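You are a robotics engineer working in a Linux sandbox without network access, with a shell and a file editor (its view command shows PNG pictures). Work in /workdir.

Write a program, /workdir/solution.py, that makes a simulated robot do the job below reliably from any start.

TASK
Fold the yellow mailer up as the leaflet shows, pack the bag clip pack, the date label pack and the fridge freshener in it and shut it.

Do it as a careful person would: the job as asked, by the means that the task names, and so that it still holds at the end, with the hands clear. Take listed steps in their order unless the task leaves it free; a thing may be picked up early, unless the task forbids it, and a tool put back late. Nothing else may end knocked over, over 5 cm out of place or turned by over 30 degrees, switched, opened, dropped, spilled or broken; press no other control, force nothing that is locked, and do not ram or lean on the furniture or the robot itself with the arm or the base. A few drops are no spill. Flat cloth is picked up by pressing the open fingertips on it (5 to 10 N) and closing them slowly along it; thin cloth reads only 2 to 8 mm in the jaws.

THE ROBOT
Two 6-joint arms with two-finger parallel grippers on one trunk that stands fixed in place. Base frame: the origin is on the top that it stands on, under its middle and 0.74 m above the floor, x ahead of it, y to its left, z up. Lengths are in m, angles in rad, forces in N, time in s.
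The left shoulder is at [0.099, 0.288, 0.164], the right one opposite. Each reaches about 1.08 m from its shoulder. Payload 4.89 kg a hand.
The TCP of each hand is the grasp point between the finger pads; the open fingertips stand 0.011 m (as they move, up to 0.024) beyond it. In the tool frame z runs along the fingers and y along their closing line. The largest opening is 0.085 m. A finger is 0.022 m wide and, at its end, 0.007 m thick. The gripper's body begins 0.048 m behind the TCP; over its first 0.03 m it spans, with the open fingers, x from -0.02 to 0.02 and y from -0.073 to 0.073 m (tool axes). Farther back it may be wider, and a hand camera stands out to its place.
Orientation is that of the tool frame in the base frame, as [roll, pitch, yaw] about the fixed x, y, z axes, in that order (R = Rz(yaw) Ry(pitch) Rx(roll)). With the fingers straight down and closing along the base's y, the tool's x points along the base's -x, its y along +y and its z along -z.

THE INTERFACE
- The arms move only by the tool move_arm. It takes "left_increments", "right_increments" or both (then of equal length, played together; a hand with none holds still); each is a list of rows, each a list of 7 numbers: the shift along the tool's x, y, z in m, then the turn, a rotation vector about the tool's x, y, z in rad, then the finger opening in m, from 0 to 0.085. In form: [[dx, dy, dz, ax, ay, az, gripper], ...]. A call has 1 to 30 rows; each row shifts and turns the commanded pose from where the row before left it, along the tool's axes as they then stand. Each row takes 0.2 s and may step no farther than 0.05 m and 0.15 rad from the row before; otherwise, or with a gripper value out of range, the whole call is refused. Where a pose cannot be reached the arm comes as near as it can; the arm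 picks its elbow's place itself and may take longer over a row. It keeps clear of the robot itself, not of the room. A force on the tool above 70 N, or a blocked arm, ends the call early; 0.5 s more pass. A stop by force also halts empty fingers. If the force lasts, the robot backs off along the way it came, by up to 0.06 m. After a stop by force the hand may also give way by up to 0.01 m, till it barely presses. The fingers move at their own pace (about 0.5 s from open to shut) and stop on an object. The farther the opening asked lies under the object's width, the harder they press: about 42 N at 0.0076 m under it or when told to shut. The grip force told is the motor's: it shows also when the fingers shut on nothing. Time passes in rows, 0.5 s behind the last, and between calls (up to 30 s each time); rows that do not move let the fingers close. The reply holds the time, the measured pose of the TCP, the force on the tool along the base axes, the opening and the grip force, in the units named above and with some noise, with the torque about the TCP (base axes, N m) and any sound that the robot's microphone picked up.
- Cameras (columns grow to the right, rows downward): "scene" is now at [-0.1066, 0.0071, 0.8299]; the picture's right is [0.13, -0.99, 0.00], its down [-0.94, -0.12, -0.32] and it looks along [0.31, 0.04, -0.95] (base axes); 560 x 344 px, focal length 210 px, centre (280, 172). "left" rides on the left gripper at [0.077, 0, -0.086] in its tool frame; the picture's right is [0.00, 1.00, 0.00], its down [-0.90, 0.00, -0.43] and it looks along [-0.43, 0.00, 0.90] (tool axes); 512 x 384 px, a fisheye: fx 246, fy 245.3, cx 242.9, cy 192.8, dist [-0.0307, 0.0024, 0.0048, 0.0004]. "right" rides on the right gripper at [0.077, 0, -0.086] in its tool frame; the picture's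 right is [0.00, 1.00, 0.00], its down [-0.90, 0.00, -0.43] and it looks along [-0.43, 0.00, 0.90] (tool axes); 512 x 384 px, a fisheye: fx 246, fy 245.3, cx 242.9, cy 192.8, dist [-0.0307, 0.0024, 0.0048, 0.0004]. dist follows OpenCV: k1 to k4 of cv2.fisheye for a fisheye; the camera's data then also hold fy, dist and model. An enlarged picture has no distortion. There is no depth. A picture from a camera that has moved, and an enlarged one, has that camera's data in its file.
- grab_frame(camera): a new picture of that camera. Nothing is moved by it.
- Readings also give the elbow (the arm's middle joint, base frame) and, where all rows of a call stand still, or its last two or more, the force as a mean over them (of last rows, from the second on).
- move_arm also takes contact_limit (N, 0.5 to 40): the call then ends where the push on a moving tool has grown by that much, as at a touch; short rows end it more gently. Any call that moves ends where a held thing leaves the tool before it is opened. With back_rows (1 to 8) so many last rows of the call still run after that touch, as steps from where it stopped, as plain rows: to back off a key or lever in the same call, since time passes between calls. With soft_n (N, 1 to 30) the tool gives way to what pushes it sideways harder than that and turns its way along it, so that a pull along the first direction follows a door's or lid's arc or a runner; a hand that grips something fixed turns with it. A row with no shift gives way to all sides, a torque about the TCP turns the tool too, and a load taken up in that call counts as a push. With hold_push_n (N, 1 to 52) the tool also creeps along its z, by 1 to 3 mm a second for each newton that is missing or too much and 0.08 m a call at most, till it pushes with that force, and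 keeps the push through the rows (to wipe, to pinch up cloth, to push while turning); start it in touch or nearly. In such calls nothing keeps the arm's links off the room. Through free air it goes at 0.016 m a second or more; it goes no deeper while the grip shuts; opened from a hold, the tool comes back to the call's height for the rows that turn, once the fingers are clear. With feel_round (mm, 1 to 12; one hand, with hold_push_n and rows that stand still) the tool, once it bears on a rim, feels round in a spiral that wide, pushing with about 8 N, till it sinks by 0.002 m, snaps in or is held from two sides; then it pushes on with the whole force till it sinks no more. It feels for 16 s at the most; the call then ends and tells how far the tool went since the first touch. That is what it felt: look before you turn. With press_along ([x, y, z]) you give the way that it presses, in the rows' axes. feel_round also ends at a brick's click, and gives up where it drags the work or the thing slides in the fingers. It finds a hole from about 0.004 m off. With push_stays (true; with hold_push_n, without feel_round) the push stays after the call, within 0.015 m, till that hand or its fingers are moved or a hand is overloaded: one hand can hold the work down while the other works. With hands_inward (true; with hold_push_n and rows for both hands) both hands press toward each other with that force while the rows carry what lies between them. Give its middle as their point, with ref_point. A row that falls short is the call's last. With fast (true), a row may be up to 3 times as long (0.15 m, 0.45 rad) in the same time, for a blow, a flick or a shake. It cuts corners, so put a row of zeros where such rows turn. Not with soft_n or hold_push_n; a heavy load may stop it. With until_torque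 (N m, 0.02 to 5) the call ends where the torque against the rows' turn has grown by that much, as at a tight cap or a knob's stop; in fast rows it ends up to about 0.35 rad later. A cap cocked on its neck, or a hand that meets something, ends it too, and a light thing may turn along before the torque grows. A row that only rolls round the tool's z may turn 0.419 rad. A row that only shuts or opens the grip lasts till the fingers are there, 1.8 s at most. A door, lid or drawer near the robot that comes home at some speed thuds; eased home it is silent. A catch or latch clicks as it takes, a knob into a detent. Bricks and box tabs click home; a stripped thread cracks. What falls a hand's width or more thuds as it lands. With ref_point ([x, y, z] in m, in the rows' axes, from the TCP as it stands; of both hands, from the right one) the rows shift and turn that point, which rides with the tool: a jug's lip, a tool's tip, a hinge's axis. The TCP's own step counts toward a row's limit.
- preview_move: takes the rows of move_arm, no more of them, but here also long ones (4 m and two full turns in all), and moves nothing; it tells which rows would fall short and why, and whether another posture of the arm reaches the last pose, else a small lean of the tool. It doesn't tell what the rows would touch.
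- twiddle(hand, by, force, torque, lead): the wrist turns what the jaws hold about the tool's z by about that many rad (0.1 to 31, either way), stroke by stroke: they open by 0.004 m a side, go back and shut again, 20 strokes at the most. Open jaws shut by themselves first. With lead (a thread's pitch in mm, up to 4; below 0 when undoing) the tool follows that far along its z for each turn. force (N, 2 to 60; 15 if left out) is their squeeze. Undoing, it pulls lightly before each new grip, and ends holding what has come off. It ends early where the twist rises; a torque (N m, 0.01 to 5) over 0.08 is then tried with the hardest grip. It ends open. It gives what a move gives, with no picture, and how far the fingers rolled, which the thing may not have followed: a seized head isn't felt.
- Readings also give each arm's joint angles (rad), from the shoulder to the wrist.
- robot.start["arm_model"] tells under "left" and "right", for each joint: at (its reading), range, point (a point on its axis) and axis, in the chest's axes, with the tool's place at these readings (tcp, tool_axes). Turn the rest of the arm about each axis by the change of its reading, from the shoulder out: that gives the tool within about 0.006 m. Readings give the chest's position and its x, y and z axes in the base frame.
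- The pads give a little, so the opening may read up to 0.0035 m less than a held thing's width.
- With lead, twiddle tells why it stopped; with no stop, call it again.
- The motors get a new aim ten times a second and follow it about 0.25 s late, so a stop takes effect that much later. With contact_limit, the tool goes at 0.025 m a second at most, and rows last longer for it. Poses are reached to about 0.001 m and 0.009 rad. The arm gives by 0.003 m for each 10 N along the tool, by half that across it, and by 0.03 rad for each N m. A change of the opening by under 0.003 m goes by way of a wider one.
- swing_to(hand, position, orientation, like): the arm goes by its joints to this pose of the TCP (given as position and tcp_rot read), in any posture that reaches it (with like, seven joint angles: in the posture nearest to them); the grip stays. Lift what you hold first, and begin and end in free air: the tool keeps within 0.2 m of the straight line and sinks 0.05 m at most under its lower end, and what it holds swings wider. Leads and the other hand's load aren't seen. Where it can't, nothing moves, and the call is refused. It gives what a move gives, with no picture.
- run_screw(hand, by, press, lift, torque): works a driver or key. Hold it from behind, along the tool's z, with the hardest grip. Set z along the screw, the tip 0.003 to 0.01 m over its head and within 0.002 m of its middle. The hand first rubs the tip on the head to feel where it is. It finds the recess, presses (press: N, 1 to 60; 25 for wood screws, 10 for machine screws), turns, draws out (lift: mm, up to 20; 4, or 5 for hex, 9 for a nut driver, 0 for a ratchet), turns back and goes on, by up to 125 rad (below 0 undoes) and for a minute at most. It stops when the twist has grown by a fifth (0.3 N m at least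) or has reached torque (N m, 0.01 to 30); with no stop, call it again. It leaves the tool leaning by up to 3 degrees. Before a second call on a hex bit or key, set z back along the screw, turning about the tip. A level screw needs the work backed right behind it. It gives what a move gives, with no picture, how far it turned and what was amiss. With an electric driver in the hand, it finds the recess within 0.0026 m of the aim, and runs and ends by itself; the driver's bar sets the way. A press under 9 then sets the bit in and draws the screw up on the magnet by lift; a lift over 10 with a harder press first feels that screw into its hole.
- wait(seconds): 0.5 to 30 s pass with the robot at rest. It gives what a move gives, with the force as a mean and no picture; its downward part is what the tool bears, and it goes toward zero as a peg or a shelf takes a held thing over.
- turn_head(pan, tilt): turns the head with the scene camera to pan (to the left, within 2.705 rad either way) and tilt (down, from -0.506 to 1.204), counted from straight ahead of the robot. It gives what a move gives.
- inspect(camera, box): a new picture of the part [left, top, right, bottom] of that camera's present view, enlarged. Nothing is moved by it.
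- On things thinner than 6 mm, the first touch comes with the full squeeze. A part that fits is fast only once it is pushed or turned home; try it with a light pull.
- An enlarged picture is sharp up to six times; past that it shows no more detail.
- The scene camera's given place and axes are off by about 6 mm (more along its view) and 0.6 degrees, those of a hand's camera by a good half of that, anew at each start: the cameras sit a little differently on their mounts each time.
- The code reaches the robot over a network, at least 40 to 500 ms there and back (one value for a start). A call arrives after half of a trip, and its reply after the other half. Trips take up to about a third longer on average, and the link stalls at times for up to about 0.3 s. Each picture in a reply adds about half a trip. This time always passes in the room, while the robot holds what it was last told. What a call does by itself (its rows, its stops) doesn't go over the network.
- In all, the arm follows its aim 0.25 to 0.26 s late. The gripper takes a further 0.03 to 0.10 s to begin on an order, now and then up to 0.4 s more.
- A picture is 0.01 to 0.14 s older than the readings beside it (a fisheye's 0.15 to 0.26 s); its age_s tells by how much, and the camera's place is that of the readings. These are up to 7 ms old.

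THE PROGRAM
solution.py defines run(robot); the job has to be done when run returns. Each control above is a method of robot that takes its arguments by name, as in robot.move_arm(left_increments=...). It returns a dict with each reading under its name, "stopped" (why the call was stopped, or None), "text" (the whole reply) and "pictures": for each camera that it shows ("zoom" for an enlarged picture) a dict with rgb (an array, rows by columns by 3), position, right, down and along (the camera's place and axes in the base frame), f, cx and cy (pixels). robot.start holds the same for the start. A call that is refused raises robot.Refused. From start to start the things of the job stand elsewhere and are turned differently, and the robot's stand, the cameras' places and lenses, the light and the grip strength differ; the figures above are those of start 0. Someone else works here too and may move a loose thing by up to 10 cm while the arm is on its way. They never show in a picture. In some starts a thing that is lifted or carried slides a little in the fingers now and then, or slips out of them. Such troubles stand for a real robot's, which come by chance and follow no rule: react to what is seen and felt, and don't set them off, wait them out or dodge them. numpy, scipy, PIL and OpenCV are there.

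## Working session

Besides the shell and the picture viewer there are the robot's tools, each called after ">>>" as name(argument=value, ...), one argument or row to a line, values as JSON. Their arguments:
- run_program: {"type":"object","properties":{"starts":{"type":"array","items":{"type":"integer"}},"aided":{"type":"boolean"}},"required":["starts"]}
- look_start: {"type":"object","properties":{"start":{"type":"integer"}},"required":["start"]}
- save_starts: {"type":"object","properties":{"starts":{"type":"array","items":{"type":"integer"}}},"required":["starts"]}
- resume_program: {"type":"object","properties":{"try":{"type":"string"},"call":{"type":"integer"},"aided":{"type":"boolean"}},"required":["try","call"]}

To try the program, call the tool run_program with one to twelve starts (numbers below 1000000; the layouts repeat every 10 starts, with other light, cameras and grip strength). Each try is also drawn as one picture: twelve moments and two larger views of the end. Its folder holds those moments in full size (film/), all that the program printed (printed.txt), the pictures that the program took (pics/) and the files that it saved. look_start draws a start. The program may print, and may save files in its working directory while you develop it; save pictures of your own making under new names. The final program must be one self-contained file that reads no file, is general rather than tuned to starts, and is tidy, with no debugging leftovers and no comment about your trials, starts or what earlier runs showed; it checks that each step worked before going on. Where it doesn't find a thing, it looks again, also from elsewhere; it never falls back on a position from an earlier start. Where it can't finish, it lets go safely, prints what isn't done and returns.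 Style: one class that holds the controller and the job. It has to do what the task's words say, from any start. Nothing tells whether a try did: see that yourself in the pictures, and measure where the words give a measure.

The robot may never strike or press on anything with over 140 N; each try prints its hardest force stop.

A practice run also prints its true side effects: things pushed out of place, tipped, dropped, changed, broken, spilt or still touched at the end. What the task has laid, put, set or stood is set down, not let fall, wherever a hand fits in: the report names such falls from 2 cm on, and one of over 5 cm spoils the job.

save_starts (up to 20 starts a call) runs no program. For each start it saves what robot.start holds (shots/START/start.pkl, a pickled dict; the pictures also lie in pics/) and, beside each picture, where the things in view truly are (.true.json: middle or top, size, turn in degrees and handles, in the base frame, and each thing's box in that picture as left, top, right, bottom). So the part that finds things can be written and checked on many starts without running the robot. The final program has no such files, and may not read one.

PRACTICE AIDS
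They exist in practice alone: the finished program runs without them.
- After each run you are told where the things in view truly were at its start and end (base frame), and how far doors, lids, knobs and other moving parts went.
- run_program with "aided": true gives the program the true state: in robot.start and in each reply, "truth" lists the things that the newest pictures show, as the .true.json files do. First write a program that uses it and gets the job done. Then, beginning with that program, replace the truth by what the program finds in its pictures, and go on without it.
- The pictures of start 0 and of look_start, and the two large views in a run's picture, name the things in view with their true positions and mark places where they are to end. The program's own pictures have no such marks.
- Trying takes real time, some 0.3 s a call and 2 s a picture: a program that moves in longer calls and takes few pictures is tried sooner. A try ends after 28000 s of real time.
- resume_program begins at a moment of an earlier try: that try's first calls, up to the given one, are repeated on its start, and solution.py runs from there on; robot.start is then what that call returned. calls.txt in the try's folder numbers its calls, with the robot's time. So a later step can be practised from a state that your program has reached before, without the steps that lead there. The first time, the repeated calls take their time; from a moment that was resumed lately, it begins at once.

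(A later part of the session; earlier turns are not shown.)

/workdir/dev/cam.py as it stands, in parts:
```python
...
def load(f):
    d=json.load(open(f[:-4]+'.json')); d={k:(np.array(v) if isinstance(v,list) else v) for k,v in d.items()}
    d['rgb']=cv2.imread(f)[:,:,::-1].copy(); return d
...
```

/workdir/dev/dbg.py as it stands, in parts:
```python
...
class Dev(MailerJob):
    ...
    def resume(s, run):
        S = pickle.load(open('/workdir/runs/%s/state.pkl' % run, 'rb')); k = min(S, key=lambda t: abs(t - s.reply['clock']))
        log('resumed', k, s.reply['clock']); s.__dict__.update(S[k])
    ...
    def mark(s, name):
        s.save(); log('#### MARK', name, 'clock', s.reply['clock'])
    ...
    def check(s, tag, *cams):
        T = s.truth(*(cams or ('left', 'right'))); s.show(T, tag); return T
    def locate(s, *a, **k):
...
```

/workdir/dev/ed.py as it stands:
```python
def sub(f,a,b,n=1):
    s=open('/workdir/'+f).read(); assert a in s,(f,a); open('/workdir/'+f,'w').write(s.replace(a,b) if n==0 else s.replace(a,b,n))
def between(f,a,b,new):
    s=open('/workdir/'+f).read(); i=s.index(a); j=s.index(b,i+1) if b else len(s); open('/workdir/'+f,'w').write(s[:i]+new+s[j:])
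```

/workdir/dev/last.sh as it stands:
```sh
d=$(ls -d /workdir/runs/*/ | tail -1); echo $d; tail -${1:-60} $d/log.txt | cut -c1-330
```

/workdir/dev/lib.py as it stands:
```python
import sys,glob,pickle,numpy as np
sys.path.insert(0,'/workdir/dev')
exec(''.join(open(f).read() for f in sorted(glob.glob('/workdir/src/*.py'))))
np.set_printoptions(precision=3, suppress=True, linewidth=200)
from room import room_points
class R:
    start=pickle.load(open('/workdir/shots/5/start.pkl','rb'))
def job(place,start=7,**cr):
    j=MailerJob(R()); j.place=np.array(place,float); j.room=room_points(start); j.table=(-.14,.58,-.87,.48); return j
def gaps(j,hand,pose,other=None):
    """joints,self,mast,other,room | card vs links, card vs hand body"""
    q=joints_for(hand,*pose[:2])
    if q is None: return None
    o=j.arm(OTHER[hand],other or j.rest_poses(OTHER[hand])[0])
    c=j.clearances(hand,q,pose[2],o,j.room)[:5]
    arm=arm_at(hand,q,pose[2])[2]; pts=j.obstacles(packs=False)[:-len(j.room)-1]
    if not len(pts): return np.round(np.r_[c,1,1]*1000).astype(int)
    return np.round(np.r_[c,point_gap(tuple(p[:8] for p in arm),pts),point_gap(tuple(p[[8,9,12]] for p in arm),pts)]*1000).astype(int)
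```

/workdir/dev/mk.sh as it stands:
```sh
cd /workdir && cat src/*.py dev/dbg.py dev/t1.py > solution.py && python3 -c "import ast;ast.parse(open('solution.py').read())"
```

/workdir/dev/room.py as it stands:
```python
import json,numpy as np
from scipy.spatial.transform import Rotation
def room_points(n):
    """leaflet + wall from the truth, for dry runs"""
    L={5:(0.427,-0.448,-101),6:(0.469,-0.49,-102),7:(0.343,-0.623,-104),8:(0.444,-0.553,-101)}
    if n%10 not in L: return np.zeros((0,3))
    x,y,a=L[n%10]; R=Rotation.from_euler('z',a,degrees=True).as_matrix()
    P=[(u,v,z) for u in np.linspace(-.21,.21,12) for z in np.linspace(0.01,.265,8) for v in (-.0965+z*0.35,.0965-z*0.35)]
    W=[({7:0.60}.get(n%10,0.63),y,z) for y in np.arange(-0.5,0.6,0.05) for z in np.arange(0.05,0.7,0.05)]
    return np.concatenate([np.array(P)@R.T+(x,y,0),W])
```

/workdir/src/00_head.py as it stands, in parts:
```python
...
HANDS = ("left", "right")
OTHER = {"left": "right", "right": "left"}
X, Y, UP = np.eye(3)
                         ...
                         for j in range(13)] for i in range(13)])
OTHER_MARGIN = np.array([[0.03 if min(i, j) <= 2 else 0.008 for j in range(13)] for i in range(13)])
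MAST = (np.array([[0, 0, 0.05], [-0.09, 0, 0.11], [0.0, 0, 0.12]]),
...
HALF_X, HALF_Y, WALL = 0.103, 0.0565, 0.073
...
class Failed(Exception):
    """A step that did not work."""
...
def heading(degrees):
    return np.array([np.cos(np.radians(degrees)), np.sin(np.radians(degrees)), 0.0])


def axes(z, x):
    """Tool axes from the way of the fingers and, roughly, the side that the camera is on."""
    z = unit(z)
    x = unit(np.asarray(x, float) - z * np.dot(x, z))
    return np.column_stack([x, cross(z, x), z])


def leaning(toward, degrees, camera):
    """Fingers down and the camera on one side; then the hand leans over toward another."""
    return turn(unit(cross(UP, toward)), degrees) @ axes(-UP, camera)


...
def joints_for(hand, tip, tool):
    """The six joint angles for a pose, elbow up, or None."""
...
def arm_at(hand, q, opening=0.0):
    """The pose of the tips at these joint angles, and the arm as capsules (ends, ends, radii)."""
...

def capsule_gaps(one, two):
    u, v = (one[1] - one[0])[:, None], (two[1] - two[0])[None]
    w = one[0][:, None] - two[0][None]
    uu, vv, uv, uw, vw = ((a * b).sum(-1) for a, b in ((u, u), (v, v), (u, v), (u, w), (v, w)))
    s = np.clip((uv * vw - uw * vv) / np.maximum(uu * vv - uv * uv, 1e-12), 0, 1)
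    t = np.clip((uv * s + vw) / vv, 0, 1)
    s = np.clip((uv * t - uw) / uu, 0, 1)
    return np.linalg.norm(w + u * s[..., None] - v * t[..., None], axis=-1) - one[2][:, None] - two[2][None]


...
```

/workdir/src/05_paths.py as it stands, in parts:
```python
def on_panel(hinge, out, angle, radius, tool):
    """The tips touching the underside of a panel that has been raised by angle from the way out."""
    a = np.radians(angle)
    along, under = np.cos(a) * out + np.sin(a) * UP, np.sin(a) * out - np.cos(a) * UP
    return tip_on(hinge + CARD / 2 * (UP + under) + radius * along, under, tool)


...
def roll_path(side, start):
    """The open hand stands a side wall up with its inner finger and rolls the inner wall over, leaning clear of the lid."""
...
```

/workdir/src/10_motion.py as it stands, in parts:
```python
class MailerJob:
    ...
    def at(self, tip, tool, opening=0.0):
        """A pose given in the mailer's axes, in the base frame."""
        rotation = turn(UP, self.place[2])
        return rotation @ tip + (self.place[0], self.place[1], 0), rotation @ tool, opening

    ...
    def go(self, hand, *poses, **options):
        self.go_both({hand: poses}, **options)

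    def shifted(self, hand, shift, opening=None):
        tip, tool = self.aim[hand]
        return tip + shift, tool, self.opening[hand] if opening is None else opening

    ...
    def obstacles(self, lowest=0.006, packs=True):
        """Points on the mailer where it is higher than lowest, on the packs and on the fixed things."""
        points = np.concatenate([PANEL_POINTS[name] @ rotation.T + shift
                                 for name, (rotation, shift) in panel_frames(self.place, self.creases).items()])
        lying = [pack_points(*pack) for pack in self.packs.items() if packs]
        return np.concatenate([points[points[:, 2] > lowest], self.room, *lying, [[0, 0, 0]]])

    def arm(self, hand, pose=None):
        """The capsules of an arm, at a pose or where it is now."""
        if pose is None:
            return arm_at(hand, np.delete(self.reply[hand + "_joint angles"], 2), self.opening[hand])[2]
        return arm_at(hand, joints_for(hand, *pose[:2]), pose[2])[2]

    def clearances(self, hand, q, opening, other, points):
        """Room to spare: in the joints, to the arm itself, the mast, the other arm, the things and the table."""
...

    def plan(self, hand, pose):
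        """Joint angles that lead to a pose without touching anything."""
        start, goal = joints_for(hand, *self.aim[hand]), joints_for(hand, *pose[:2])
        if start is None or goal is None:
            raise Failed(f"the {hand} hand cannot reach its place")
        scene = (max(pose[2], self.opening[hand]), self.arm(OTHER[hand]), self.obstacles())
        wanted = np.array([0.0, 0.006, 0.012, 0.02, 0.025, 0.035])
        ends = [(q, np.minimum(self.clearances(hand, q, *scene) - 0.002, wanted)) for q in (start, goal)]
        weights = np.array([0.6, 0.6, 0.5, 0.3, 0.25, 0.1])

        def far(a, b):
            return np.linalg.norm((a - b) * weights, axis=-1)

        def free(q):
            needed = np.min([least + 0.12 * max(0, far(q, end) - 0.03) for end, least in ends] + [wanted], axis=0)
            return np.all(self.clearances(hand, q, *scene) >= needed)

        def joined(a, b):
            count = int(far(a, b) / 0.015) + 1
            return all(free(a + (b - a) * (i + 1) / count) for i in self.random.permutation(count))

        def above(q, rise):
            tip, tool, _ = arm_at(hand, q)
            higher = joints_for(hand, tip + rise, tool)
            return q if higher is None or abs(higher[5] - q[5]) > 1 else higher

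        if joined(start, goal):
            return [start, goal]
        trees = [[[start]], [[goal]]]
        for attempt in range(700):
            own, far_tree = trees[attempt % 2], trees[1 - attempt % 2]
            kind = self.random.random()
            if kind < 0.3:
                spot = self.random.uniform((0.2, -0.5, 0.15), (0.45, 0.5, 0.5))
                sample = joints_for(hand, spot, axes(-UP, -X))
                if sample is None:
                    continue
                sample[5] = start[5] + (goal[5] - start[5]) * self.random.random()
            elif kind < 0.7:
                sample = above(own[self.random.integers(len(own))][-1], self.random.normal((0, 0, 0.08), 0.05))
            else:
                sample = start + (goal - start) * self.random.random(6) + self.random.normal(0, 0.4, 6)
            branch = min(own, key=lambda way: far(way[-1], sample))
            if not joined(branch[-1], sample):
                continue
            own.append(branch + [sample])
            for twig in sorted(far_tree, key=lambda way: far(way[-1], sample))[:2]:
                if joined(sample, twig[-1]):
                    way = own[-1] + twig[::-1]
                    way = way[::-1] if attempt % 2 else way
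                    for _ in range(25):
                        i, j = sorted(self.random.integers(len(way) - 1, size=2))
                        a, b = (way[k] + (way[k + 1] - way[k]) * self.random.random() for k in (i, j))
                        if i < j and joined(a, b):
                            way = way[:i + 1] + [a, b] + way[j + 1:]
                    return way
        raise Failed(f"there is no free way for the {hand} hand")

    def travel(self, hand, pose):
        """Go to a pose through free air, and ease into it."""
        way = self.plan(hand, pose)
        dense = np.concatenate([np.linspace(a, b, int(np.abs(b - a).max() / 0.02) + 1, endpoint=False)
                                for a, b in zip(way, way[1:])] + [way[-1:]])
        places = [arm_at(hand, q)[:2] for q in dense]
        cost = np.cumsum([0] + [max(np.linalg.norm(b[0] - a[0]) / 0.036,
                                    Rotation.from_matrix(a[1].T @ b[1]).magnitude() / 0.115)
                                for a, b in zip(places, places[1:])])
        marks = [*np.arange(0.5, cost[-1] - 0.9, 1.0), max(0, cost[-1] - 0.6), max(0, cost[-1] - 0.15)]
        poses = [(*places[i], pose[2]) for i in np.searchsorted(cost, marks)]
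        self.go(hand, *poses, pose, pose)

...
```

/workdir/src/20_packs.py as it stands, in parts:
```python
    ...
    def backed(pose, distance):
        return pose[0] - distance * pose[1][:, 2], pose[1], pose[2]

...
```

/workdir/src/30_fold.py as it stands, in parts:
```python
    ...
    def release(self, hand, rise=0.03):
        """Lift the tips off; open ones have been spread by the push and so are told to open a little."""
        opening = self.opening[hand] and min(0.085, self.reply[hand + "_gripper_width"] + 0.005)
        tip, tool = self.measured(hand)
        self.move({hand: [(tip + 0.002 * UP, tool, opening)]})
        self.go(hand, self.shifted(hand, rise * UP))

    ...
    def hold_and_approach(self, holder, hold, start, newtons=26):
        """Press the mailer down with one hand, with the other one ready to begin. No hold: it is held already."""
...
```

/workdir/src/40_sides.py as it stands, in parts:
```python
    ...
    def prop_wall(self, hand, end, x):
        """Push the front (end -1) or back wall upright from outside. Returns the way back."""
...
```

```bash
cd /workdir && sh dev/last.sh 60
```

```text
/workdir/runs/047_start5/
resumed 372.3 372.3
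  TRUTH locate M[0. 0. 2.]/-89.0/t0 front=75 back=64 Lfe=-14 Lbe=-7 Rwin=44 Rinn=18 lid=15
376.8 travel r [255 -10 107] e [-1.2  0.7  0.9] F [ 0  0 -1] w65.2 H[-2  1 22] 
382.1 roll_side r [108   3 100] e [-0.6 -1.8  0.5] F [ 1  1 -1] w64.6 H[-2  1 22] 
385.8 roll_side r [81  3 51] e [0.2 0.5 0.4] F [ 0 -1  1] w49.6 H[-2  1 23] 
  TRUTH rolled M[0. 0. 2.]/-89.0/t0 Rinn=106 Rtop=16 Rout=89 Rfe=89 Rbe=89 front=73 back=64 Lfe=-14 Rwin=44 Lbe=-7
#### MARK rolled clock 385.8
388.0 release l [-54  -3   1] e [-0.8 -1.9  0.5] F [1 1 0] w58.2  
389.6 release l [-57  -1 100] e [-2.3  1.8 -1.5] F [ 0  0 -1] w58.2  
  TRUTH released M[0. 0. 2.]/-89.0/t0 Rinn=107 Rtop=16 Rout=88 Rfe=89 Rbe=88 Rwin=44 front=73 lid=15 back=64 Lfe=-14
394.2 travel l [  22 -114   73] e [ 1.7 -0.3  1.3] F [0 0 1] w0.0  
396.9 prop_wall l [ 20 -66  57] e [ 0.2 -1.1  1.4] F [ 0 -1 -1] w0.0 H[0 1 3] 
  TRUTH propped M[-1.  1.  2.]/-89.0/t0 Rinn=108 Rtop=15 Rout=87 Rfe=89 front=90 Rbe=88 Rwin=44 back=64 lid=15 Lfe=-14
399.6 main l [  19 -121   81] e [-1.2 -1.6  1.2] F [0 0 1] w0.0  
  TRUTH off M[-1.  1.  2.]/-89.0/t0 Rinn=109 Rtop=15 Rout=87 Rfe=89 Rbe=88 front=84 Rwin=44 back=64 lid=15 Lfe=-14
#### MARK front clock 399.6
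409.7 travel l [288   6 365] e [ 213.4 -117.8  300.7] F [ 0 -1 -1] w0.0   , approached as far as the arm can: row 3 (row 3: the arm would meet the other arm; short by 0.009 m and 0.052 rad)
right_position: [0.2718, 0.0632, 0.0731]
right_tcp_rot: [2.981, 0.318, -3.126]
right_wrist_force: [-1.1,
FAIL Failed('a move was stopped: out of reach') [('main', 1190), ('prop_wall', 1079), ('travel', 513), ('go', 402), ('go_both', 399)]
```

```bash
cd /workdir && ls runs/047_start5; grep -n "joint angles" runs/047_start5/calls.txt | tail -3; tail -5 runs/047_start5/calls.txt | cut -c1-200; cat dev/dry.py
```

```text
calls.txt
film
film.png
log.txt
pics
printed.txt
solution.py
state.pkl
193 397.3 s grab_frame
194 399.6 s move_arm
195 400.0 s grab_frame
196 408.2 s move_arm
197 409.7 s move_arm
"""kinematic dry run: python3 dev/dry.py START"""
import os,sys,pickle
os.environ['START']=sys.argv[1]; os.makedirs('/tmp/d'+sys.argv[1],exist_ok=True); os.chdir('/tmp/d'+sys.argv[1])
exec(open('/workdir/solution.py').read())
class Fake:
    def __init__(s):
        s.start=pickle.load(open('/workdir/shots/%d/start.pkl'%(START%10),'rb')); s.now=dict(s.start); s.job=None; s.calls=0
    def move_arm(s,**k):
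        n=dict(s.now); n['stopped']=None; n['text']=''; s.calls+=1; worst=(9,)
        count=0
        for h in HANDS:
            rows=k.get(h+'_increments')
            if not rows: continue
            p=np.array(n[h+'_position']); R=Rotation.from_euler('xyz',n[h+'_tcp_rot']).as_matrix(); count=len(rows)
            for r in rows:
                assert np.linalg.norm(r[:3])<=0.05 and np.linalg.norm(r[3:6])<=0.15,r
                p=p+R@r[:3]; R=R@Rotation.from_rotvec(r[3:6]).as_matrix(); q=joints_for(h,p+TIP*R[:,2],R)
                assert q is not None
                if len([1 for x in HANDS if k.get(x+'_increments')])==1:
                    c=s.job.clearances(h,q,r[6],s.job.arm(OTHER[h]),np.concatenate([s.job.room,[[0,0,0]]]))[:5]
                    worst=min(worst,(round(c.min(),3),'lim self mast other room'.split()[c.argmin()],h))
            n[h+'_position']=p; n[h+'_tcp_rot']=Rotation.from_matrix(R).as_euler('xyz'); n[h+'_joint angles']=np.insert(q,2,0); n[h+'_gripper_width']=r[6]
            n[h+'_wrist_force']=[0,0,0]
        if worst[0]<0.005: print('  tight',n['clock'],[f.name for f in __import__('traceback').extract_stack()[::-1] if f.name not in ('move','go','go_both','follow','move_arm')][:2],worst)
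        n['clock']=round(n['clock']+0.2*count+0.8,2); s.now=n; return n
    def grab_frame(s,**k): return {}
Dev.holds=lambda s,h,n: True
Dev.press=lambda s,h,pose,newtons=0: s.go(h,pose)
Dev.save=lambda s: None
Dev.locate=lambda s,*a,**k: None
_sd=MailerJob.set_down
Dev.set_down=lambda s,*a: _sd(s,*a) or True
_i=Dev.__init__
def init(s,robot): _i(s,robot); robot.job=s
Dev.__init__=init
F=Fake(); t=time.time()
try: run(F)
finally: print('clock',F.now['clock'],'calls',F.calls,'cpu %.1f'%(time.time()-t),F.job.place,{k[:4]:v for k,v in F.job.packs.items()})
```

View /workdir/runs/047_start5/film.png

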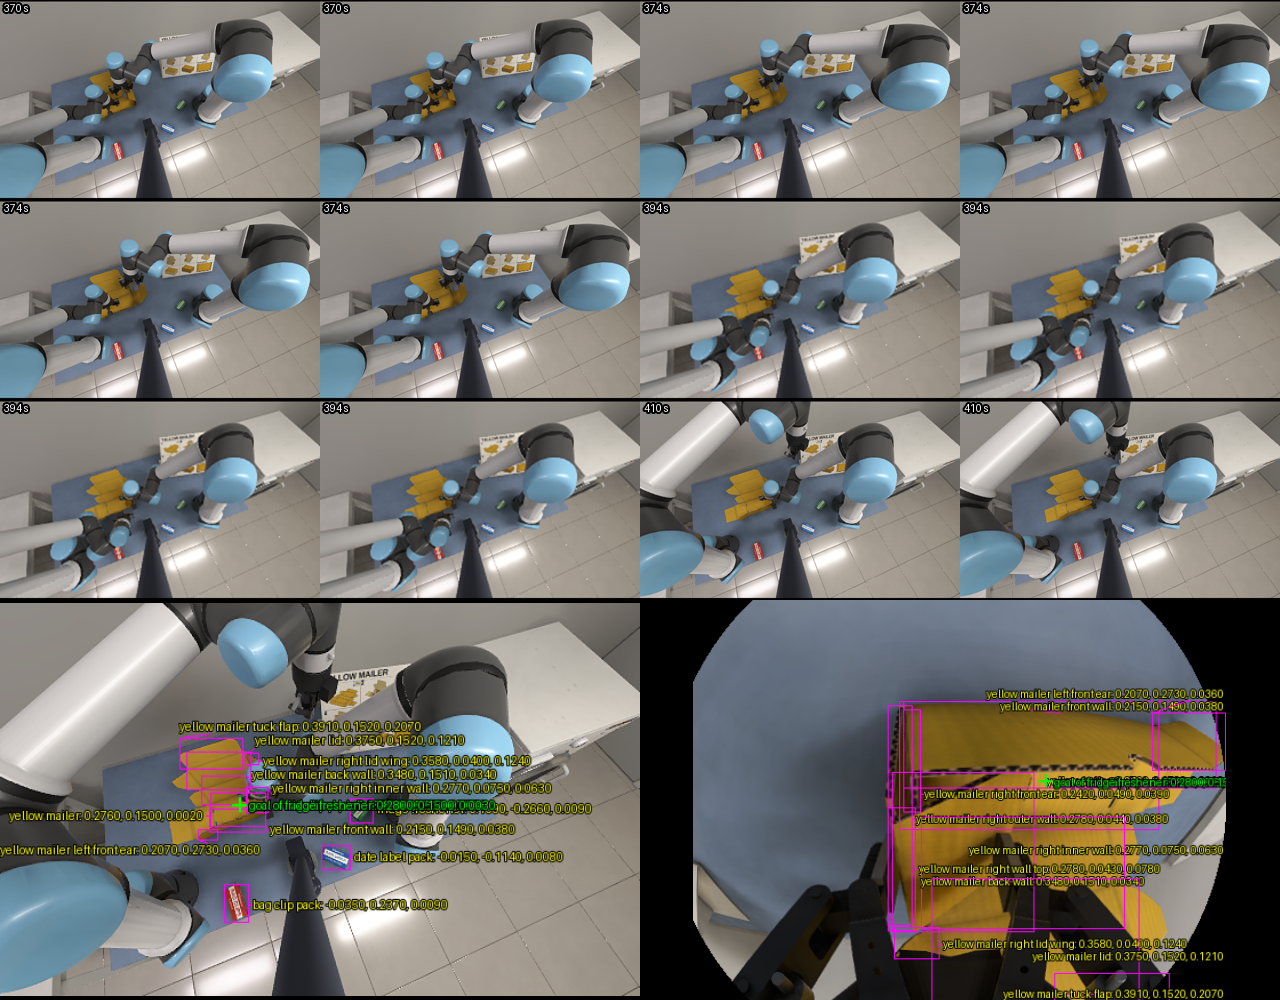

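```bash
cd /workdir/dev && cat > f8.py <<'E'
from lib import *
S=pickle.load(open('/workdir/runs/047_start5/state.pkl','rb')); s=S[max(S)]
j=job((0,0,0),5); j.__dict__.update(s)
A={h:j.arm(h,(*j.aim[h],j.opening[h])) for h in HANDS}
g=capsule_gaps(A['left'],A['right']); 
for k in np.argsort(g,axis=None)[:6]: print(np.unravel_index(k,g.shape),g.flat[k].round(3))
print(j.aim['left'], j.opening)
E
python3 f8.py
```

```text
(np.int64(10), np.int64(4)) 0.033
(np.int64(11), np.int64(4)) 0.033
(np.int64(8), np.int64(4)) 0.055
(np.int64(10), np.int64(5)) 0.059
(np.int64(11), np.int64(5)) 0.06
(np.int64(9), np.int64(4)) 0.067
(array([ 0.286, -0.139,  0.365]), array([[ 0.82 ,  0.561,  0.109],
       [ 0.56 , -0.827,  0.044],
       [ 0.115,  0.024, -0.993]])) {'left': 0.0, 'right': np.float64(0.049216047125496695)}
```

```bash
cd /workdir && python3 - <<'E'
import sys; sys.path.insert(0,'dev')
from ed import *
sub('src/00_head.py','0.03 if min(i, j) <= 2 else 0.008','0.03 if min(i, j) <= 2 else 0.02 if min(i, j) <= 4 else 0.008')
between('src/10_motion.py','    def plan(self','    def travel','''    def plan(self, hand, pose):
        """Joint angles that lead to a pose without touching anything."""
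        start, goal = joints_for(hand, *self.aim[hand]), joints_for(hand, *pose[:2])
        if start is None or goal is None:
            raise Failed(f"the {hand} hand cannot reach its place")
        scene = (max(pose[2], self.opening[hand]), self.arm(OTHER[hand]), self.obstacles())
        wanted = np.array([0.0, 0.006, 0.012, 0.03, 0.025, 0.035])
        ends = [(q, np.minimum(self.clearances(hand, q, *scene) - 0.002, wanted)) for q in (start, goal)]
        known = {}

        def free(q):
            needed = np.min([least + 0.12 * max(0, joint_distance(q, end) - 0.03) for end, least in ends] + [wanted], axis=0)
            return np.all(self.clearances(hand, q, *scene) >= needed)

        def joined(a, b):
            key, count = (*a, *b), int(joint_distance(a, b) / 0.015) + 1
            if key not in known:
                known[key] = free(b) and all(free(a + (b - a) * (i + 1) / count) for i in self.random.permutation(count - 1))
            return known[key]

        def raised(q, height, upright):
            tip, tool, _ = arm_at(hand, q)
            if upright:
                tip, tool = tip - 0.1 * tool[:, 2] * (1, 1, 0), axes(-UP, tool[:, 0] - tool[2, 0] * np.sign(tool[2, 2]) * tool[:, 2])
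            higher = joints_for(hand, np.array([tip[0], tip[1], max(height, tip[2])]), tool)
            return q if higher is None or abs(higher[5] - q[5]) > 1.5 else higher

        over = [[start, raised(start, height, first), raised(goal, height, second), goal]
                for height in (0.12, 0.2, 0.3, 0.38) for first in (False, True) for second in (False, True)]
        for way in [[start, goal]] + sorted(over, key=way_length):
            if all(joined(a, b) for a, b in zip(way, way[1:])):
                return self.shortened(way, joined)
        ways = [way for way in (self.search(hand, start, goal, joined) for _ in range(3)) if way]
        if not ways:
            raise Failed(f"there is no free way for the {hand} hand")
        return min((self.shortened(way, joined) for way in ways), key=way_length)

    def search(self, hand, start, goal, joined):
        """Grow two trees of free ways till they meet."""
        trees = [[[start]], [[goal]]]
        for attempt in range(300):
            own, other = trees[attempt % 2], trees[1 - attempt % 2]
            kind, near = self.random.random(), own[self.random.integers(len(own))][-1]
            if kind < 0.3:
                sample = joints_for(hand, self.random.uniform((0.2, -0.5, 0.15), (0.45, 0.5, 0.5)), axes(-UP, -X))
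                if sample is not None:
                    sample[5] = start[5] + (goal[5] - start[5]) * self.random.random()
            elif kind < 0.7:
                tip, tool, _ = arm_at(hand, near)
                sample = joints_for(hand, tip + self.random.normal((0, 0, 0.08), 0.05), tool)
            else:
                sample = start + (goal - start) * self.random.random(6) + self.random.normal(0, 0.4, 6)
            if sample is None:
                continue
            branch = min(own, key=lambda way: joint_distance(way[-1], sample))
            if joined(branch[-1], sample):
                own.append(branch + [sample])
                for twig in sorted(other, key=lambda way: joint_distance(way[-1], sample))[:2]:
                    if joined(sample, twig[-1]):
                        return (own[-1] + twig[::-1])[::-1 if attempt % 2 else 1]
        return None

    def shortened(self, way, joined):
        for _ in range(20 * (len(way) > 2)):
            i, j = sorted(self.random.integers(len(way) - 1, size=2))
            a, b = (way[k] + (way[k + 1] - way[k]) * self.random.random() for k in (i, j))
            if i < j and joined(a, b):
                way = way[:i + 1] + [a, b] + way[j + 1:]
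        return way

''')
sub('src/00_head.py','def capsule_gaps','''def joint_distance(a, b):
    return np.linalg.norm((a - b) * (0.6, 0.6, 0.5, 0.3, 0.25, 0.1))


def way_length(way):
    return sum(joint_distance(a, b) for a, b in zip(way, way[1:]))


def capsule_gaps''')
E
cat > dev/t1.py <<'E'


def main(j):
    j.resume('047_start5'); hand = 'right'
    rest = [j.at(*pose) for pose in roll_path(1, 30)][-4:]
    back = j.prop_wall('left', 1, 0.075); j.check('propped', 'right'); j.mark('propped')
    for p in rest:
        j.go(hand, p, step=0.006); j.check('roll', hand)
    j.go(hand, j.shifted(hand, 0, 0.0)); j.check('shut', hand); j.mark('shut')
    j.robot.inspect(camera='right', box=[150, 90, 350, 240])
    for k in range(3):
        j.go(hand, j.shifted(hand, -0.004 * UP)); j.check('down', hand)
E
sh dev/mk.sh; cd dev; cat > f8.py <<'E'
from lib import *
import time
S=pickle.load(open('/workdir/runs/047_start5/state.pkl','rb')); s=S[399.6]
j=job((0,0,0),5); j.__dict__.update(s)
j.reply=dict(j.reply)
for h in HANDS: j.reply[h+'_joint angles']=np.insert(joints_for(h,*j.aim[h]),2,0)
tw=heading(105); t=leaning(tw,35,tw); p=j.backed(j.at(on_panel(np.array([.075,HALF_Y,0]),Y,50,.06,t),t),.03)
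t0=time.time(); w=j.plan('left',p); print(time.time()-t0,way_length(w)); 
for q in w: print(arm_at('left',q)[0])
E
python3 f8.py
```

```text
1.3489351272583008 1.874527918023372
[0.155 0.128 0.081]
[0.152 0.134 0.097]
[0.204 0.201 0.234]
[ 0.289 -0.054  0.453]
[ 0.361 -0.068  0.347]
[ 0.415 -0.04   0.237]
[0.425 0.015 0.145]
[0.4   0.077 0.065]
```

```bash
cd /workdir/dev; cat >> f8.py <<'E'
hand='left'; start,goal=joints_for(hand,*j.aim[hand]),joints_for(hand,*p[:2]); scene=(0,j.arm('right'),j.obstacles())
def raised(q, height, upright):
    tip, tool, _ = arm_at(hand, q)
    if upright: tip, tool = tip - 0.1 * tool[:, 2] * (1, 1, 0), axes(-UP, tool[:, 0] - tool[2, 0] * np.sign(tool[2, 2]) * tool[:, 2])
    higher = joints_for(hand, np.array([tip[0], tip[1], max(height, tip[2])]), tool)
    return q if higher is None or abs(higher[5] - q[5]) > 1.5 else higher
print(start,goal)
for u in (0,1):
  w=[start,raised(start,.3,u),raised(goal,.3,u),goal]; print(np.array(w))
  for a,b in zip(w,w[1:]): print(np.min([j.clearances(hand,a+(b-a)*s,*scene) for s in np.linspace(0,1,20)],0))
E
python3 f8.py | tail -16
```

```text
[0.4   0.077 0.065]
[ 1.303 -0.197  2.635  2.609  2.16   1.272] [ 0.318  0.363  1.829  1.668  1.242 -2.632]
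[[ 1.303 -0.197  2.635  2.609  2.16   1.272]
 [ 1.303 -0.546  2.183  1.809  2.16   1.272]
 [ 0.318  0.184  1.421  1.081  1.242 -2.632]
 [ 0.318  0.363  1.829  1.668  1.242 -2.632]]
[0.035 0.037 0.049 0.019 0.059 0.079]
[ 0.074  0.037  0.076 -0.003  0.037  0.114]
[0.074 0.084 0.179 0.101 0.011 0.063]
[[ 1.303 -0.197  2.635  2.609  2.16   1.272]
 [ 0.974 -0.561  2.023  1.462  1.571  0.994]
 [ 0.428  0.009  1.62   1.629  1.571 -2.432]
 [ 0.318  0.363  1.829  1.668  1.242 -2.632]]
[0.035 0.037 0.054 0.012 0.059 0.079]
[0.114 0.068 0.099 0.005 0.069 0.114]
[0.074 0.068 0.179 0.101 0.03  0.063]
```

```bash
cd /workdir && python3 - <<'E'
import sys; sys.path.insert(0,'dev')
from ed import *
sub('src/10_motion.py','''        for way in [[start, goal]] + sorted(over, key=way_length):
''','''        for x, y, z in ((0.30, 0.22, 0.33), (0.36, 0.33, 0.33)):
            aside = joints_for(hand, np.array([x, y if hand == "left" else -y, z]), axes(-UP, -X))
            aside[5] = (start[5] + goal[5]) / 2
            over += [[start, raised(start, first, False), aside, raised(goal, second, False), goal]
                     for first in (0.12, 0.25) for second in (0.12, 0.25)]
        for way in [[start, goal]] + sorted(over, key=way_length):
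''')
E
sh dev/mk.sh; cd dev; python3 f8.py | head -12
```

```text
0.8284463882446289 2.02673327510458
[0.155 0.128 0.081]
[0.164 0.166 0.098]
[0.246 0.196 0.181]
[0.289 0.225 0.218]
[0.336 0.378 0.38 ]
[0.336 0.378 0.38 ]
[0.4   0.077 0.065]
[ 1.303 -0.197  2.635  2.609  2.16   1.272] [ 0.318  0.363  1.829  1.668  1.242 -2.632]
[[ 1.303 -0.197  2.635  2.609  2.16   1.272]
 [ 1.303 -0.546  2.183  1.809  2.16   1.272]
 [ 0.318  0.184  1.421  1.081  1.242 -2.632]
```

>>> resume_program(
  try="047_start5",
  call=194,
  aided=true,
)

```text
start 5: the program ran to its end; ended at 430 s after 21 calls; force stops 0; side effects: kit box right side is still touched; kit box right inner is still touched; picture: runs/048_start5/film.png
truly, at the start (base frame, m): yellow mailer middle [0.193, -0.019, 0.002], turned -72.0 degrees; bag clip pack middle [0.088, 0.272, 0.009], turned -177.0 degrees; yellow mailer inside top [0.197, -0.018, 0.003], turned -72.0 degrees; date label pack middle [0.251, 0.233, 0.008], turned -133.0 degrees; fridge freshener middle [0.109, -0.266, 0.009], turned -61.0 degrees; yellow mailer right lid wing middle [0.405, -0.077, 0.002], turned to 0.0 degrees (shut 90.0, open 0.0); yellow mailer tuck flap middle [0.453, 0.063, 0.002], turned to -0.0 degrees (shut 90.0, open 0.0); yellow mailer lid middle [0.369, 0.037, 0.002], turned to -0.0 degrees (shut 90.0, open 0.0); yellow mailer right back ear middle [0.318, -0.111, 0.002], turned to 0.0 degrees (shut 90.0, open 0.0); yellow mailer back wall middle [0.282, 0.009, 0.002], turned to -0.0 degrees (shut 90.0, open 0.0); yellow mailer left lid wing middle [0.333, 0.15, 0.002], turned to 0.0 degrees (shut 90.0, open 0.0); yellow mailer right wall top middle [0.248, -0.19, 0.002], turned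 to 0.0 degrees (shut 90.0, open 0.0); yellow mailer right outer wall middle [0.236, -0.152, 0.002], turned to -0.0 degrees (shut 90.0, open 0.0); yellow mailer right inner wall middle [0.26, -0.228, 0.002], turned to 0.0 degrees (shut 90.0, open 0.0); mailer leaflet middle [0.427, -0.448, 0.133], turned -101.0 degrees; yellow mailer left back ear middle [0.243, 0.128, 0.002], turned to 0.0 degrees (shut 90.0, open 0.0)
truly, at the end (base frame, m): yellow mailer middle [0.255, 0.143, 0.002], turned -88.0 degrees; bag clip pack middle [-0.035, 0.237, 0.009], turned -176.0 degrees; yellow mailer inside top [0.259, 0.143, 0.003], turned -88.0 degrees; date label pack middle [-0.015, -0.114, 0.008], turned -135.0 degrees; fridge freshener middle [0.109, -0.266, 0.009], turned -61.0 degrees; yellow mailer right inner wall middle [0.258, 0.052, 0.043], turned to 116.2 degrees (shut 90.0, open 0.0); yellow mailer right outer wall middle [0.259, 0.04, 0.038], turned to 89.8 degrees (shut 90.0, open 0.0); yellow mailer right wall top middle [0.259, 0.042, 0.077], turned to 52.5 degrees (shut 90.0, open 0.0); yellow mailer right back ear middle [0.298, 0.044, 0.041], turned to 89.5 degrees (shut 90.0, open 0.0); yellow mailer right front ear middle [0.223, 0.041, 0.04], turned to 89.5 degrees (shut 90.0, open 0.0); yellow mailer right lid wing middle [0.311, 0.033, 0.126], turned to 44.2 degrees (shut 90.0, open 0.0); yellow mailer back wall middle [0.32, 0.145, 0.037], turned to 77.1 degrees (shut 90.0, open 0.0); yellow mailer lid middle [0.326, 0.146, 0.128], turned to 15.1 degrees (shut 90.0, open 0.0); yellow mailer front wall middle [0.194, 0.141, 0.037], turned to 82.4 degrees (shut 90.0, open 0.0); yellow mailer tuck flap middle [0.322, 0.145, 0.215], turned to 1.0 degrees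 (shut 90.0, open 0.0); yellow mailer left lid wing middle [0.321, 0.265, 0.127], turned to 0.1 degrees (shut 90.0, open 0.0)
truly, parts that move: yellow mailer right lid wing turns from 90 (shut) to 0 (open) degrees: 0 at the start, 0 to 44.4 on the way, 44.2 at the end; yellow mailer tuck flap turns from 90 (shut) to 0 (open) degrees: -0 at the start, -0 to 1 on the way, 1 at the end; yellow mailer lid turns from 90 (shut) to 0 (open) degrees: -0 at the start, -0 to 15.2 on the way, 15.1 at the end; yellow mailer right back ear turns from 90 (shut) to 0 (open) degrees: 0 at the start, 0 to 91.6 on the way, 89.5 at the end; yellow mailer back wall turns from 90 (shut) to 0 (open) degrees: -0 at the start, -0 to 77.1 on the way, 77.1 at the end; yellow mailer left lid wing turns from 90 (shut) to 0 (open) degrees: 0 at the start, 0 to 0.1 on the way, 0.1 at the end; yellow mailer right wall top turns from 90 (shut) to 0 (open) degrees: 0 at the start, 0 to 52.5 on the way, 52.5 at the end; yellow mailer right outer wall turns from 90 (shut) to 0 (open) degrees: -0 at the start, -0 to 91 on the way, 89.8 at the end
```

```bash
cd /workdir && sh dev/last.sh 60
```

```text
/workdir/runs/048_start5/
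resumed 399.6 399.6
410.1 travel l [ 76 124  62] e [ 1.2  0.3 -3. ] F [0 0 0] w0.1  
412.6 prop_wall l [81 68 55] e [ 1.4  1.1 -0.6] F [-1  0 -1] w0.1  
  TRUTH propped M[  1. -18.   2.]/-88.0/t0 Rinn=111 Rtop=12 Rout=87 Rbe=89 Rfe=89 Rwin=44 back=74 lid=15 front=83
#### MARK propped clock 412.6
414.5 main r [85  2 42] e [ 0.2  0.8 -1.1] F [-1  0  2] w45.4  
  TRUTH roll M[ -0. -18.   2.]/-88.0/t0 Rinn=123 Rtop=13 Rout=90 Rbe=89 Rfe=90 Rwin=44 back=74 lid=15 front=82
416.4 main r [88  1 40] e [-1.   0.7  2.7] F [-2  1  7] w34.4/2N  
  TRUTH roll M[  1. -18.   2.]/-89.0/t0 Rinn=124 Rtop=21 Rout=90 Rbe=90 Rfe=90 Rwin=44 back=74 lid=15 front=82
418.8 main r [92  1 38] e [-2.4  0.5  5.3] F [-4  1 12] w30.2/16N  
  TRUTH roll M[  3. -19.   2.]/-88.0/t0 Rinn=119 Rtop=33 Rout=90 Rbe=90 Rfe=90 Rwin=44 back=75 lid=15 front=82
421.2 main r [98 -1 35] e [-2.4 -0.6  5.1] F [-2  2 13] w26.5/22N  
  TRUTH roll M[  7. -20.   2.]/-88.0/t0 Rinn=117 Rtop=41 Rout=90 Rbe=89 Rfe=90 Rwin=44 back=75 lid=15 front=82
422.8 main r [98 -1 34] e [-1.9 -0.6  4.6] F [-3  2 11] w25.6/20N  
  TRUTH shut M[  7. -20.   2.]/-88.0/t0 Rinn=116 Rtop=43 Rout=90 Rbe=89 Rfe=90 Rwin=44 back=75 lid=15 front=82
#### MARK shut clock 422.8
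425.1 main r [100  -1  33] e [-0.8 -0.6  7.6] F [ 2  0 19] w23.8/20N  
  TRUTH down M[  7. -20.   2.]/-88.0/t0 Rinn=117 Rout=90 Rtop=46 Rbe=89 Rfe=90 Rwin=44 back=76 lid=15 front=82
427.3 main r [101   0  32] e [ 0.6 -0.3 10. ] F [ 8 -2 25] w20.2/21N  
  TRUTH down M[  7. -20.   2.]/-88.0/t0 Rinn=116 Rout=90 Rtop=50 Rbe=90 Rfe=90 Rwin=44 back=76 lid=15 front=82
428.9 main r [101  -1  28] e [ 1.1 -0.8 10.2] F [ 9  0 25] w19.1/19N  
  TRUTH down M[  6. -20.   2.]/-88.0/t0 Rinn=116 Rout=90 Rtop=52 Rbe=90 Rfe=90 Rwin=44 back=77 lid=15 front=82
```

```bash
cd /workdir && sed -n '38,45p;77,84p;98,113p' runs/041_start5/log.txt | cut -c1-200; grep -h "TRUTH over" runs/0[2-4]*/log.txt | cut -c1-150
```

```text
#### MARK front scooped clock 151.3
157.5 travel l [  38 -140   47] e [ 1.6  0.5 -0.4] F [ 0  0 -1] w0 H[ 2  3 28] 
158.6 bear_down r [38 34  7] e [-1.9  4.3 14.7] F [ 3  2 38] w0  
165.1 fold_front l [37 -7 29] e [ 0.6 -5.5  2.4] F [  1 -18   4] w0 H[ 3  4 37] 
  TRUTH over M[-1.  5.  2.]/-91.0/t0 front=151 Rfe=-42 Lfe=-42
169.3 fold_front l [ 37 -94 114] e [ 0.9 -0.1  1. ] F [-1  0  0] w0 H[ 2  4 37] 
  TRUTH locate M[-1.  5.  2.]/-91.0/t0 front=81 Rfe=-19 Lfe=-19
#### MARK front clock 169.3
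#### MARK back raised clock 234.5
244.9 travel l [ 80 150  72] e [-0.1  0.9 -0.5] F [0 1 0] w0 H[ 1 -2 25] 
245.9 bear_down r [201   1  -4] e [-2.4 -0.  11.9] F [ 2 -3 33] w69  
251.1 fold_back l [80  6 33] e [0.1 5.8 6. ] F [-3 13 16] w0 H[ 4 -5 33] 
  TRUTH over M[ -1. -12.   2.]/-88.0/t0 Rbe=-19 back=146 Rfe=-18 lid=11 front=73 Lbe=-19
254.9 fold_back l [ 82 150  72] e [ 1.9  0.1 -0. ] F [0 1 0] w0 H[ 4 -5 34] 
  TRUTH locate M[ -1. -12.   2.]/-88.0/t0 Rbe=-7 Rfe=-18 lid=15 back=78 front=73
#### MARK back clock 254.9
#### MARK shifted clock 289.1
295.1 travel l [-53   3  31] e [2.2 2.6 0. ] F [-1  1  0] w50  
301.8 travel r [145 119  50] e [-1.  -0.6  2.6] F [0 0 0] w0  
303.9 press l [-55  -1  -1] e [ 0.1 -1.   5.8] F [-1 -2 20] w53  
305.0 bear_down l [-55  -1  -1] e [-0.3 -1.   7.4] F [ 0 -4 22] w53  
311.9 fold_ear r [72 33 14] e [-1.1  0.5 -0.9] F [ 1 -1  1] w0 H[-4 -1 24] 
  TRUTH ear M[-3.  2.  2.]/-89.0/t0 Rbe=141 front=81 back=68 Rfe=-13 Lfe=-14 Rwin=86
316.1 fold_ear r [178  53  89] e [-1.9  0.9  0.4] F [ 0 -1  0] w0 H[-3 -1 23] 
  TRUTH locate M[-3.  2.  2.]/-89.0/t0 front=81 Rwin=41 back=67 Lfe=-14 Lbe=-7 Rbe=75
#### MARK ear b clock 316.1
320.4 travel r [ 146 -117   47] e [-0.3 -2.7 -0.6] F [0 0 0] w0 H[-3 -2 23] 
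327.1 fold_ear r [ 78 -29  15] e [ 0.2  1.  -0.2] F [1 1 0] w0 H[-2 -1 23] 
  TRUTH ear M[0. 0. 2.]/-89.0/t0 Rfe=143 Rbe=75 front=79 back=67 Lfe=-14 Lbe=-7
330.9 fold_ear r [182 -46  89] e [2.3 1.  0.6] F [0 0 0] w0 H[-4 -1 24] 
  TRUTH locate M[0. 0. 2.]/-89.0/t0 front=78 back=67 Lfe=-14 Lbe=-7 Rfe=76 Rbe=75
#### MARK ear f clock 330.9
  TRUTH over M[ 3. -7.  2.]/-88.0/t0
  TRUTH over M[-1. -1.  2.]/-89.0/t0 Rtop=2 lid=146 Rwin=-23 back=40 front=24 Lwin=-23
  TRUTH over M[-1. -1.  2.]/-89.0/t0 Rtop=2 lid=145 Rwin=-28 back=54 flap=-7 front=18 Lwin=-28
  TRUTH over M[-1. -1.  2.]/-89.0/t0 Rtop=2 lid=145 Rwin=-27 flap=-10 back=57 front=15 Lwin=-27
  TRUTH over M[  3. -25.   2.]/-81.0/t0 Rtop=2 Rbe=-11 back=142 Rwin=-14 lid=-12 front=24 flap=-2 Lbe=-11
  TRUTH over M[ 5. 50.  2.]/-96.0/t0 Rtop=2 front=96 Rwin=7 lid=14 back=114
  TRUTH over M[11. 67.  2.]/-102.0/t0 Rtop=2 front=99 Rwin=3 lid=17 flap=3
  TRUTH over M[16. 81.  2.]/-107.0/t0 Rtop=2 front=113 Rwin=9 lid=10
  TRUTH over M[-2.  2.  2.]/-90.0/t0 front=128 lid=8
  TRUTH over M[-2.  3.  2.]/-90.0/t0 front=140 Rfe=-11 lid=8 Lfe=-11
  TRUTH over M[-5. 13.  2.]/-89.0/t0 front=148 Rfe=-29 lid=9 Lfe=-29
  TRUTH over M[  2. -21.   2.]/-84.0/t0 back=142 Rbe=-11 lid=-9 front=82 Rfe=-12 flap=-2 Lbe=-11
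  TRUTH over M[0. 0. 2.]/-89.0/t0 back=134 Rfe=-12 lid=14 front=83
  TRUTH over M[0. 0. 2.]/-89.0/t0 Rbe=-5 back=139 Rfe=-12 lid=9 front=83 Lbe=-5
  TRUTH over M[0. 0. 2.]/-89.0/t0 Rbe=-14 back=144 Rfe=-12 lid=2 front=83 flap=-2 Lbe=-14
  TRUTH over M[ 1. -5.  2.]/-88.0/t0 Rbe=-27 back=149 Rfe=-12 lid=-6 front=83 flap=-2 Lbe=-27
  TRUTH over M[-12. -33.   2.]/-76.0/t0 Rbe=-15 Rfe=-12 back=144 lid=-78 front=82 flap=8
  TRUTH over M[-1.  5.  2.]/-91.0/t0 front=151 Rfe=-42 Lfe=-42
  TRUTH over M[ -1. -12.   2.]/-88.0/t0 Rbe=-19 back=146 Rfe=-18 lid=11 front=73 Lbe=-19
```

```bash
cd /workdir/dev; cat > f7.py <<'E'
from lib import *
for st in ((.275,.145),(.29,.13),(.30,.12),(.29,.08),(.30,.05)):
  j=job((*st,-90)); j.creases.update(front=82,back=90,lid=17,flap=2)
  for k in ('outer','front ear','back ear'): j.creases[k,1]=90
  j.creases['top',1]=16; j.creases['inner',1]=124
  w=j.at(np.array([.088,0,.04]),leaning(-Y,18,-Y),.035)
  print(st,'worker',gaps(j,'right',w))
  for lean in (45,55):
    for sw in (0,15):
      tw=heading(180-sw); t=leaning(tw,lean,tw); print('  ',lean,sw,gaps(j,'left',j.at(np.array([-.108,.058,.03]),t,.05),w),gaps(j,'left',j.backed(j.at(np.array([-.108,.058,.03]),t,.05),.06),w))
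E
python3 f7.py
```

```text
(0.275, 0.145) worker [135  54  81  99 293  27  25]
   45 0 [ 23  23 218  97 192  54  -1] [ 43  20 178 101 192  49  40]
   45 15 [ 51  70 210  97 175  62   9] [ 72  75 221  97 165  55  51]
   55 0 [ 26  31 236  99 193  50  16] [ 46  19 256 108 193  48  57]
   55 15 [ 58  76 218  96 167  57  25] [ 56  80 231  98 156  51  65]
(0.29, 0.13) worker [129  55  89 120 278  27  25]
   45 0 [ 28  30 213 117 177  57  -1] [ 46  40 189 118 177  63  40]
   45 15 [ 57  79 203 120 161  68   9] [ 76  92 214 117 152  71  51]
   55 0 [ 30  36 225 117 178  65  16] [ 48  36 245 122 178  60  57]
   55 15 [ 64  91 210 118 152  73  25] [ 66  94 223 117 140  66  65]
(0.3, 0.12) worker [126  55  96 134 267  27  25]
   45 0 [ 31  35 207 132 167  57  -1] [ 48  54 197 131 167  74  40]
   45 15 [ 61  85 199 135 152  68   9] [ 80  93 209 132 141  83  51]
   55 0 [ 33  41 219 130 167  76  16] [ 50  48 237 133 167  70  57]
   55 15 [ 68  96 206 132 141  84  25] [ 73  95 218 130 130  77  65]
(0.29, 0.08) worker [103  55  83 161 235  27  25]
   45 0 [ 24  21 195 147 177  57  -1] [ 39  52 177 160 177  90  40]
   45 15 [ 54  74 190 153 161  68   9] [ 72  95 199 162 152  97  51]
   55 0 [ 23  22 206 149 178  76  16] [ 39  42 225 161 178  85  57]
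   55 15 [ 59  83 196 155 152  84  25] [ 76  97 208 160 140  91  65]
(0.3, 0.05) worker [ 90  56  97 191 207  27  25]
   45 0 [ 28  28 187 147 168  57  -1] [ 40  52 191 169 168 109  40]
   45 15 [ 60  81 184 153 150  68   9] [ 75  97 191 178 140 119  51]
   55 0 [ 26  24 194 149 168  76  16] [ 38  50 211 179 168 109  57]
   55 15 [ 63  88 189 155 142  84  25] [ 78  99 199 188 131 117  65]
```

```bash
cd /workdir && python3 - <<'E'
import sys; sys.path.insert(0,'dev')
from ed import *
between('src/40_sides.py','    def roll_side',None,'''    def prop_front(self, hand, x):
        """Push the front wall upright; the friction in its crease keeps it nearly so."""
        tool = leaning(-Y, 30, -Y)
        path = [self.at(on_panel(np.array([x, -HALF_Y, 0]), -Y, angle, 0.06, tool), tool) for angle in np.linspace(58, 93, 6)]
        self.travel(hand, self.backed(path[0], 0.03))
        self.go(hand, *path, path[-1], step=0.015)
        self.go(hand, path[0], self.backed(path[0], 0.04))
        self.creases["front"] = 82

    def hold_back_wall(self, hand):
        """From the side, pinch the back wall and its open ear, which stands the wall upright."""
        out = X if hand == "right" else -X
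        tip, tool = 0.088 * out + (0, HALF_Y, 0.028), leaning(out, 55, out)
        wide = self.at(tip + 0.014 * Y, tool, 0.065)
        self.travel(hand, self.backed(wide, 0.085))
        self.go(hand, wide, step=0.02)
        self.go(hand, self.at(tip + 0.004 * Y, tool, 0.03), self.at(tip, tool, 0.012), self.at(tip, tool), step=0.005)
        self.go(hand, self.at(tip - 0.002 * UP, tool))
        if not 0.0008 < self.reply[hand + "_gripper_width"] < 0.005:
            raise Failed("the fingers missed the back wall")
        self.creases["back"] = 90

    def roll_side(self, side, hold):
        hand = HANDS[side > 0]
        path = [self.at(*pose) for pose in roll_path(side, self.creases["outer", side] - 8)]
        self.hold_and_approach(OTHER[hand], hold, self.backed(path[0], 0.05))
        self.go(hand, *path[:-9], step=0.012)
        self.go(hand, *path[-9:-3], step=0.006)
        self.check("rolled", hand)
        for pose in path[-3:]:
            self.go(hand, pose, step=0.006)
            self.check("rolled", hand)
        self.go(hand, self.shifted(hand, 0, 0.0))
        self.check("shut", hand)
        self.creases.update({(panel, side): 90 for panel in ("outer", "top", "inner", "front ear", "back ear")})
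''')
E
cat > dev/t1.py <<'E'


def main(j):
    j.resume('041_start5'); hand = 'right'; j.locate()
    j.prop_front('right', 0.05); j.check('front', 'right'); j.mark('front')
    j.release('left', 0.1)
    j.hold_back_wall('left'); j.locate(); j.mark('b2')
    j.roll_side(1, None); j.mark('shut')
    j.robot.inspect(camera='right', box=[150, 90, 350, 240])
    for k in range(3):
        j.go(hand, j.shifted(hand, -0.004 * UP)); j.check('down', hand)
E
sh dev/mk.sh
```

```text
(no output)
```

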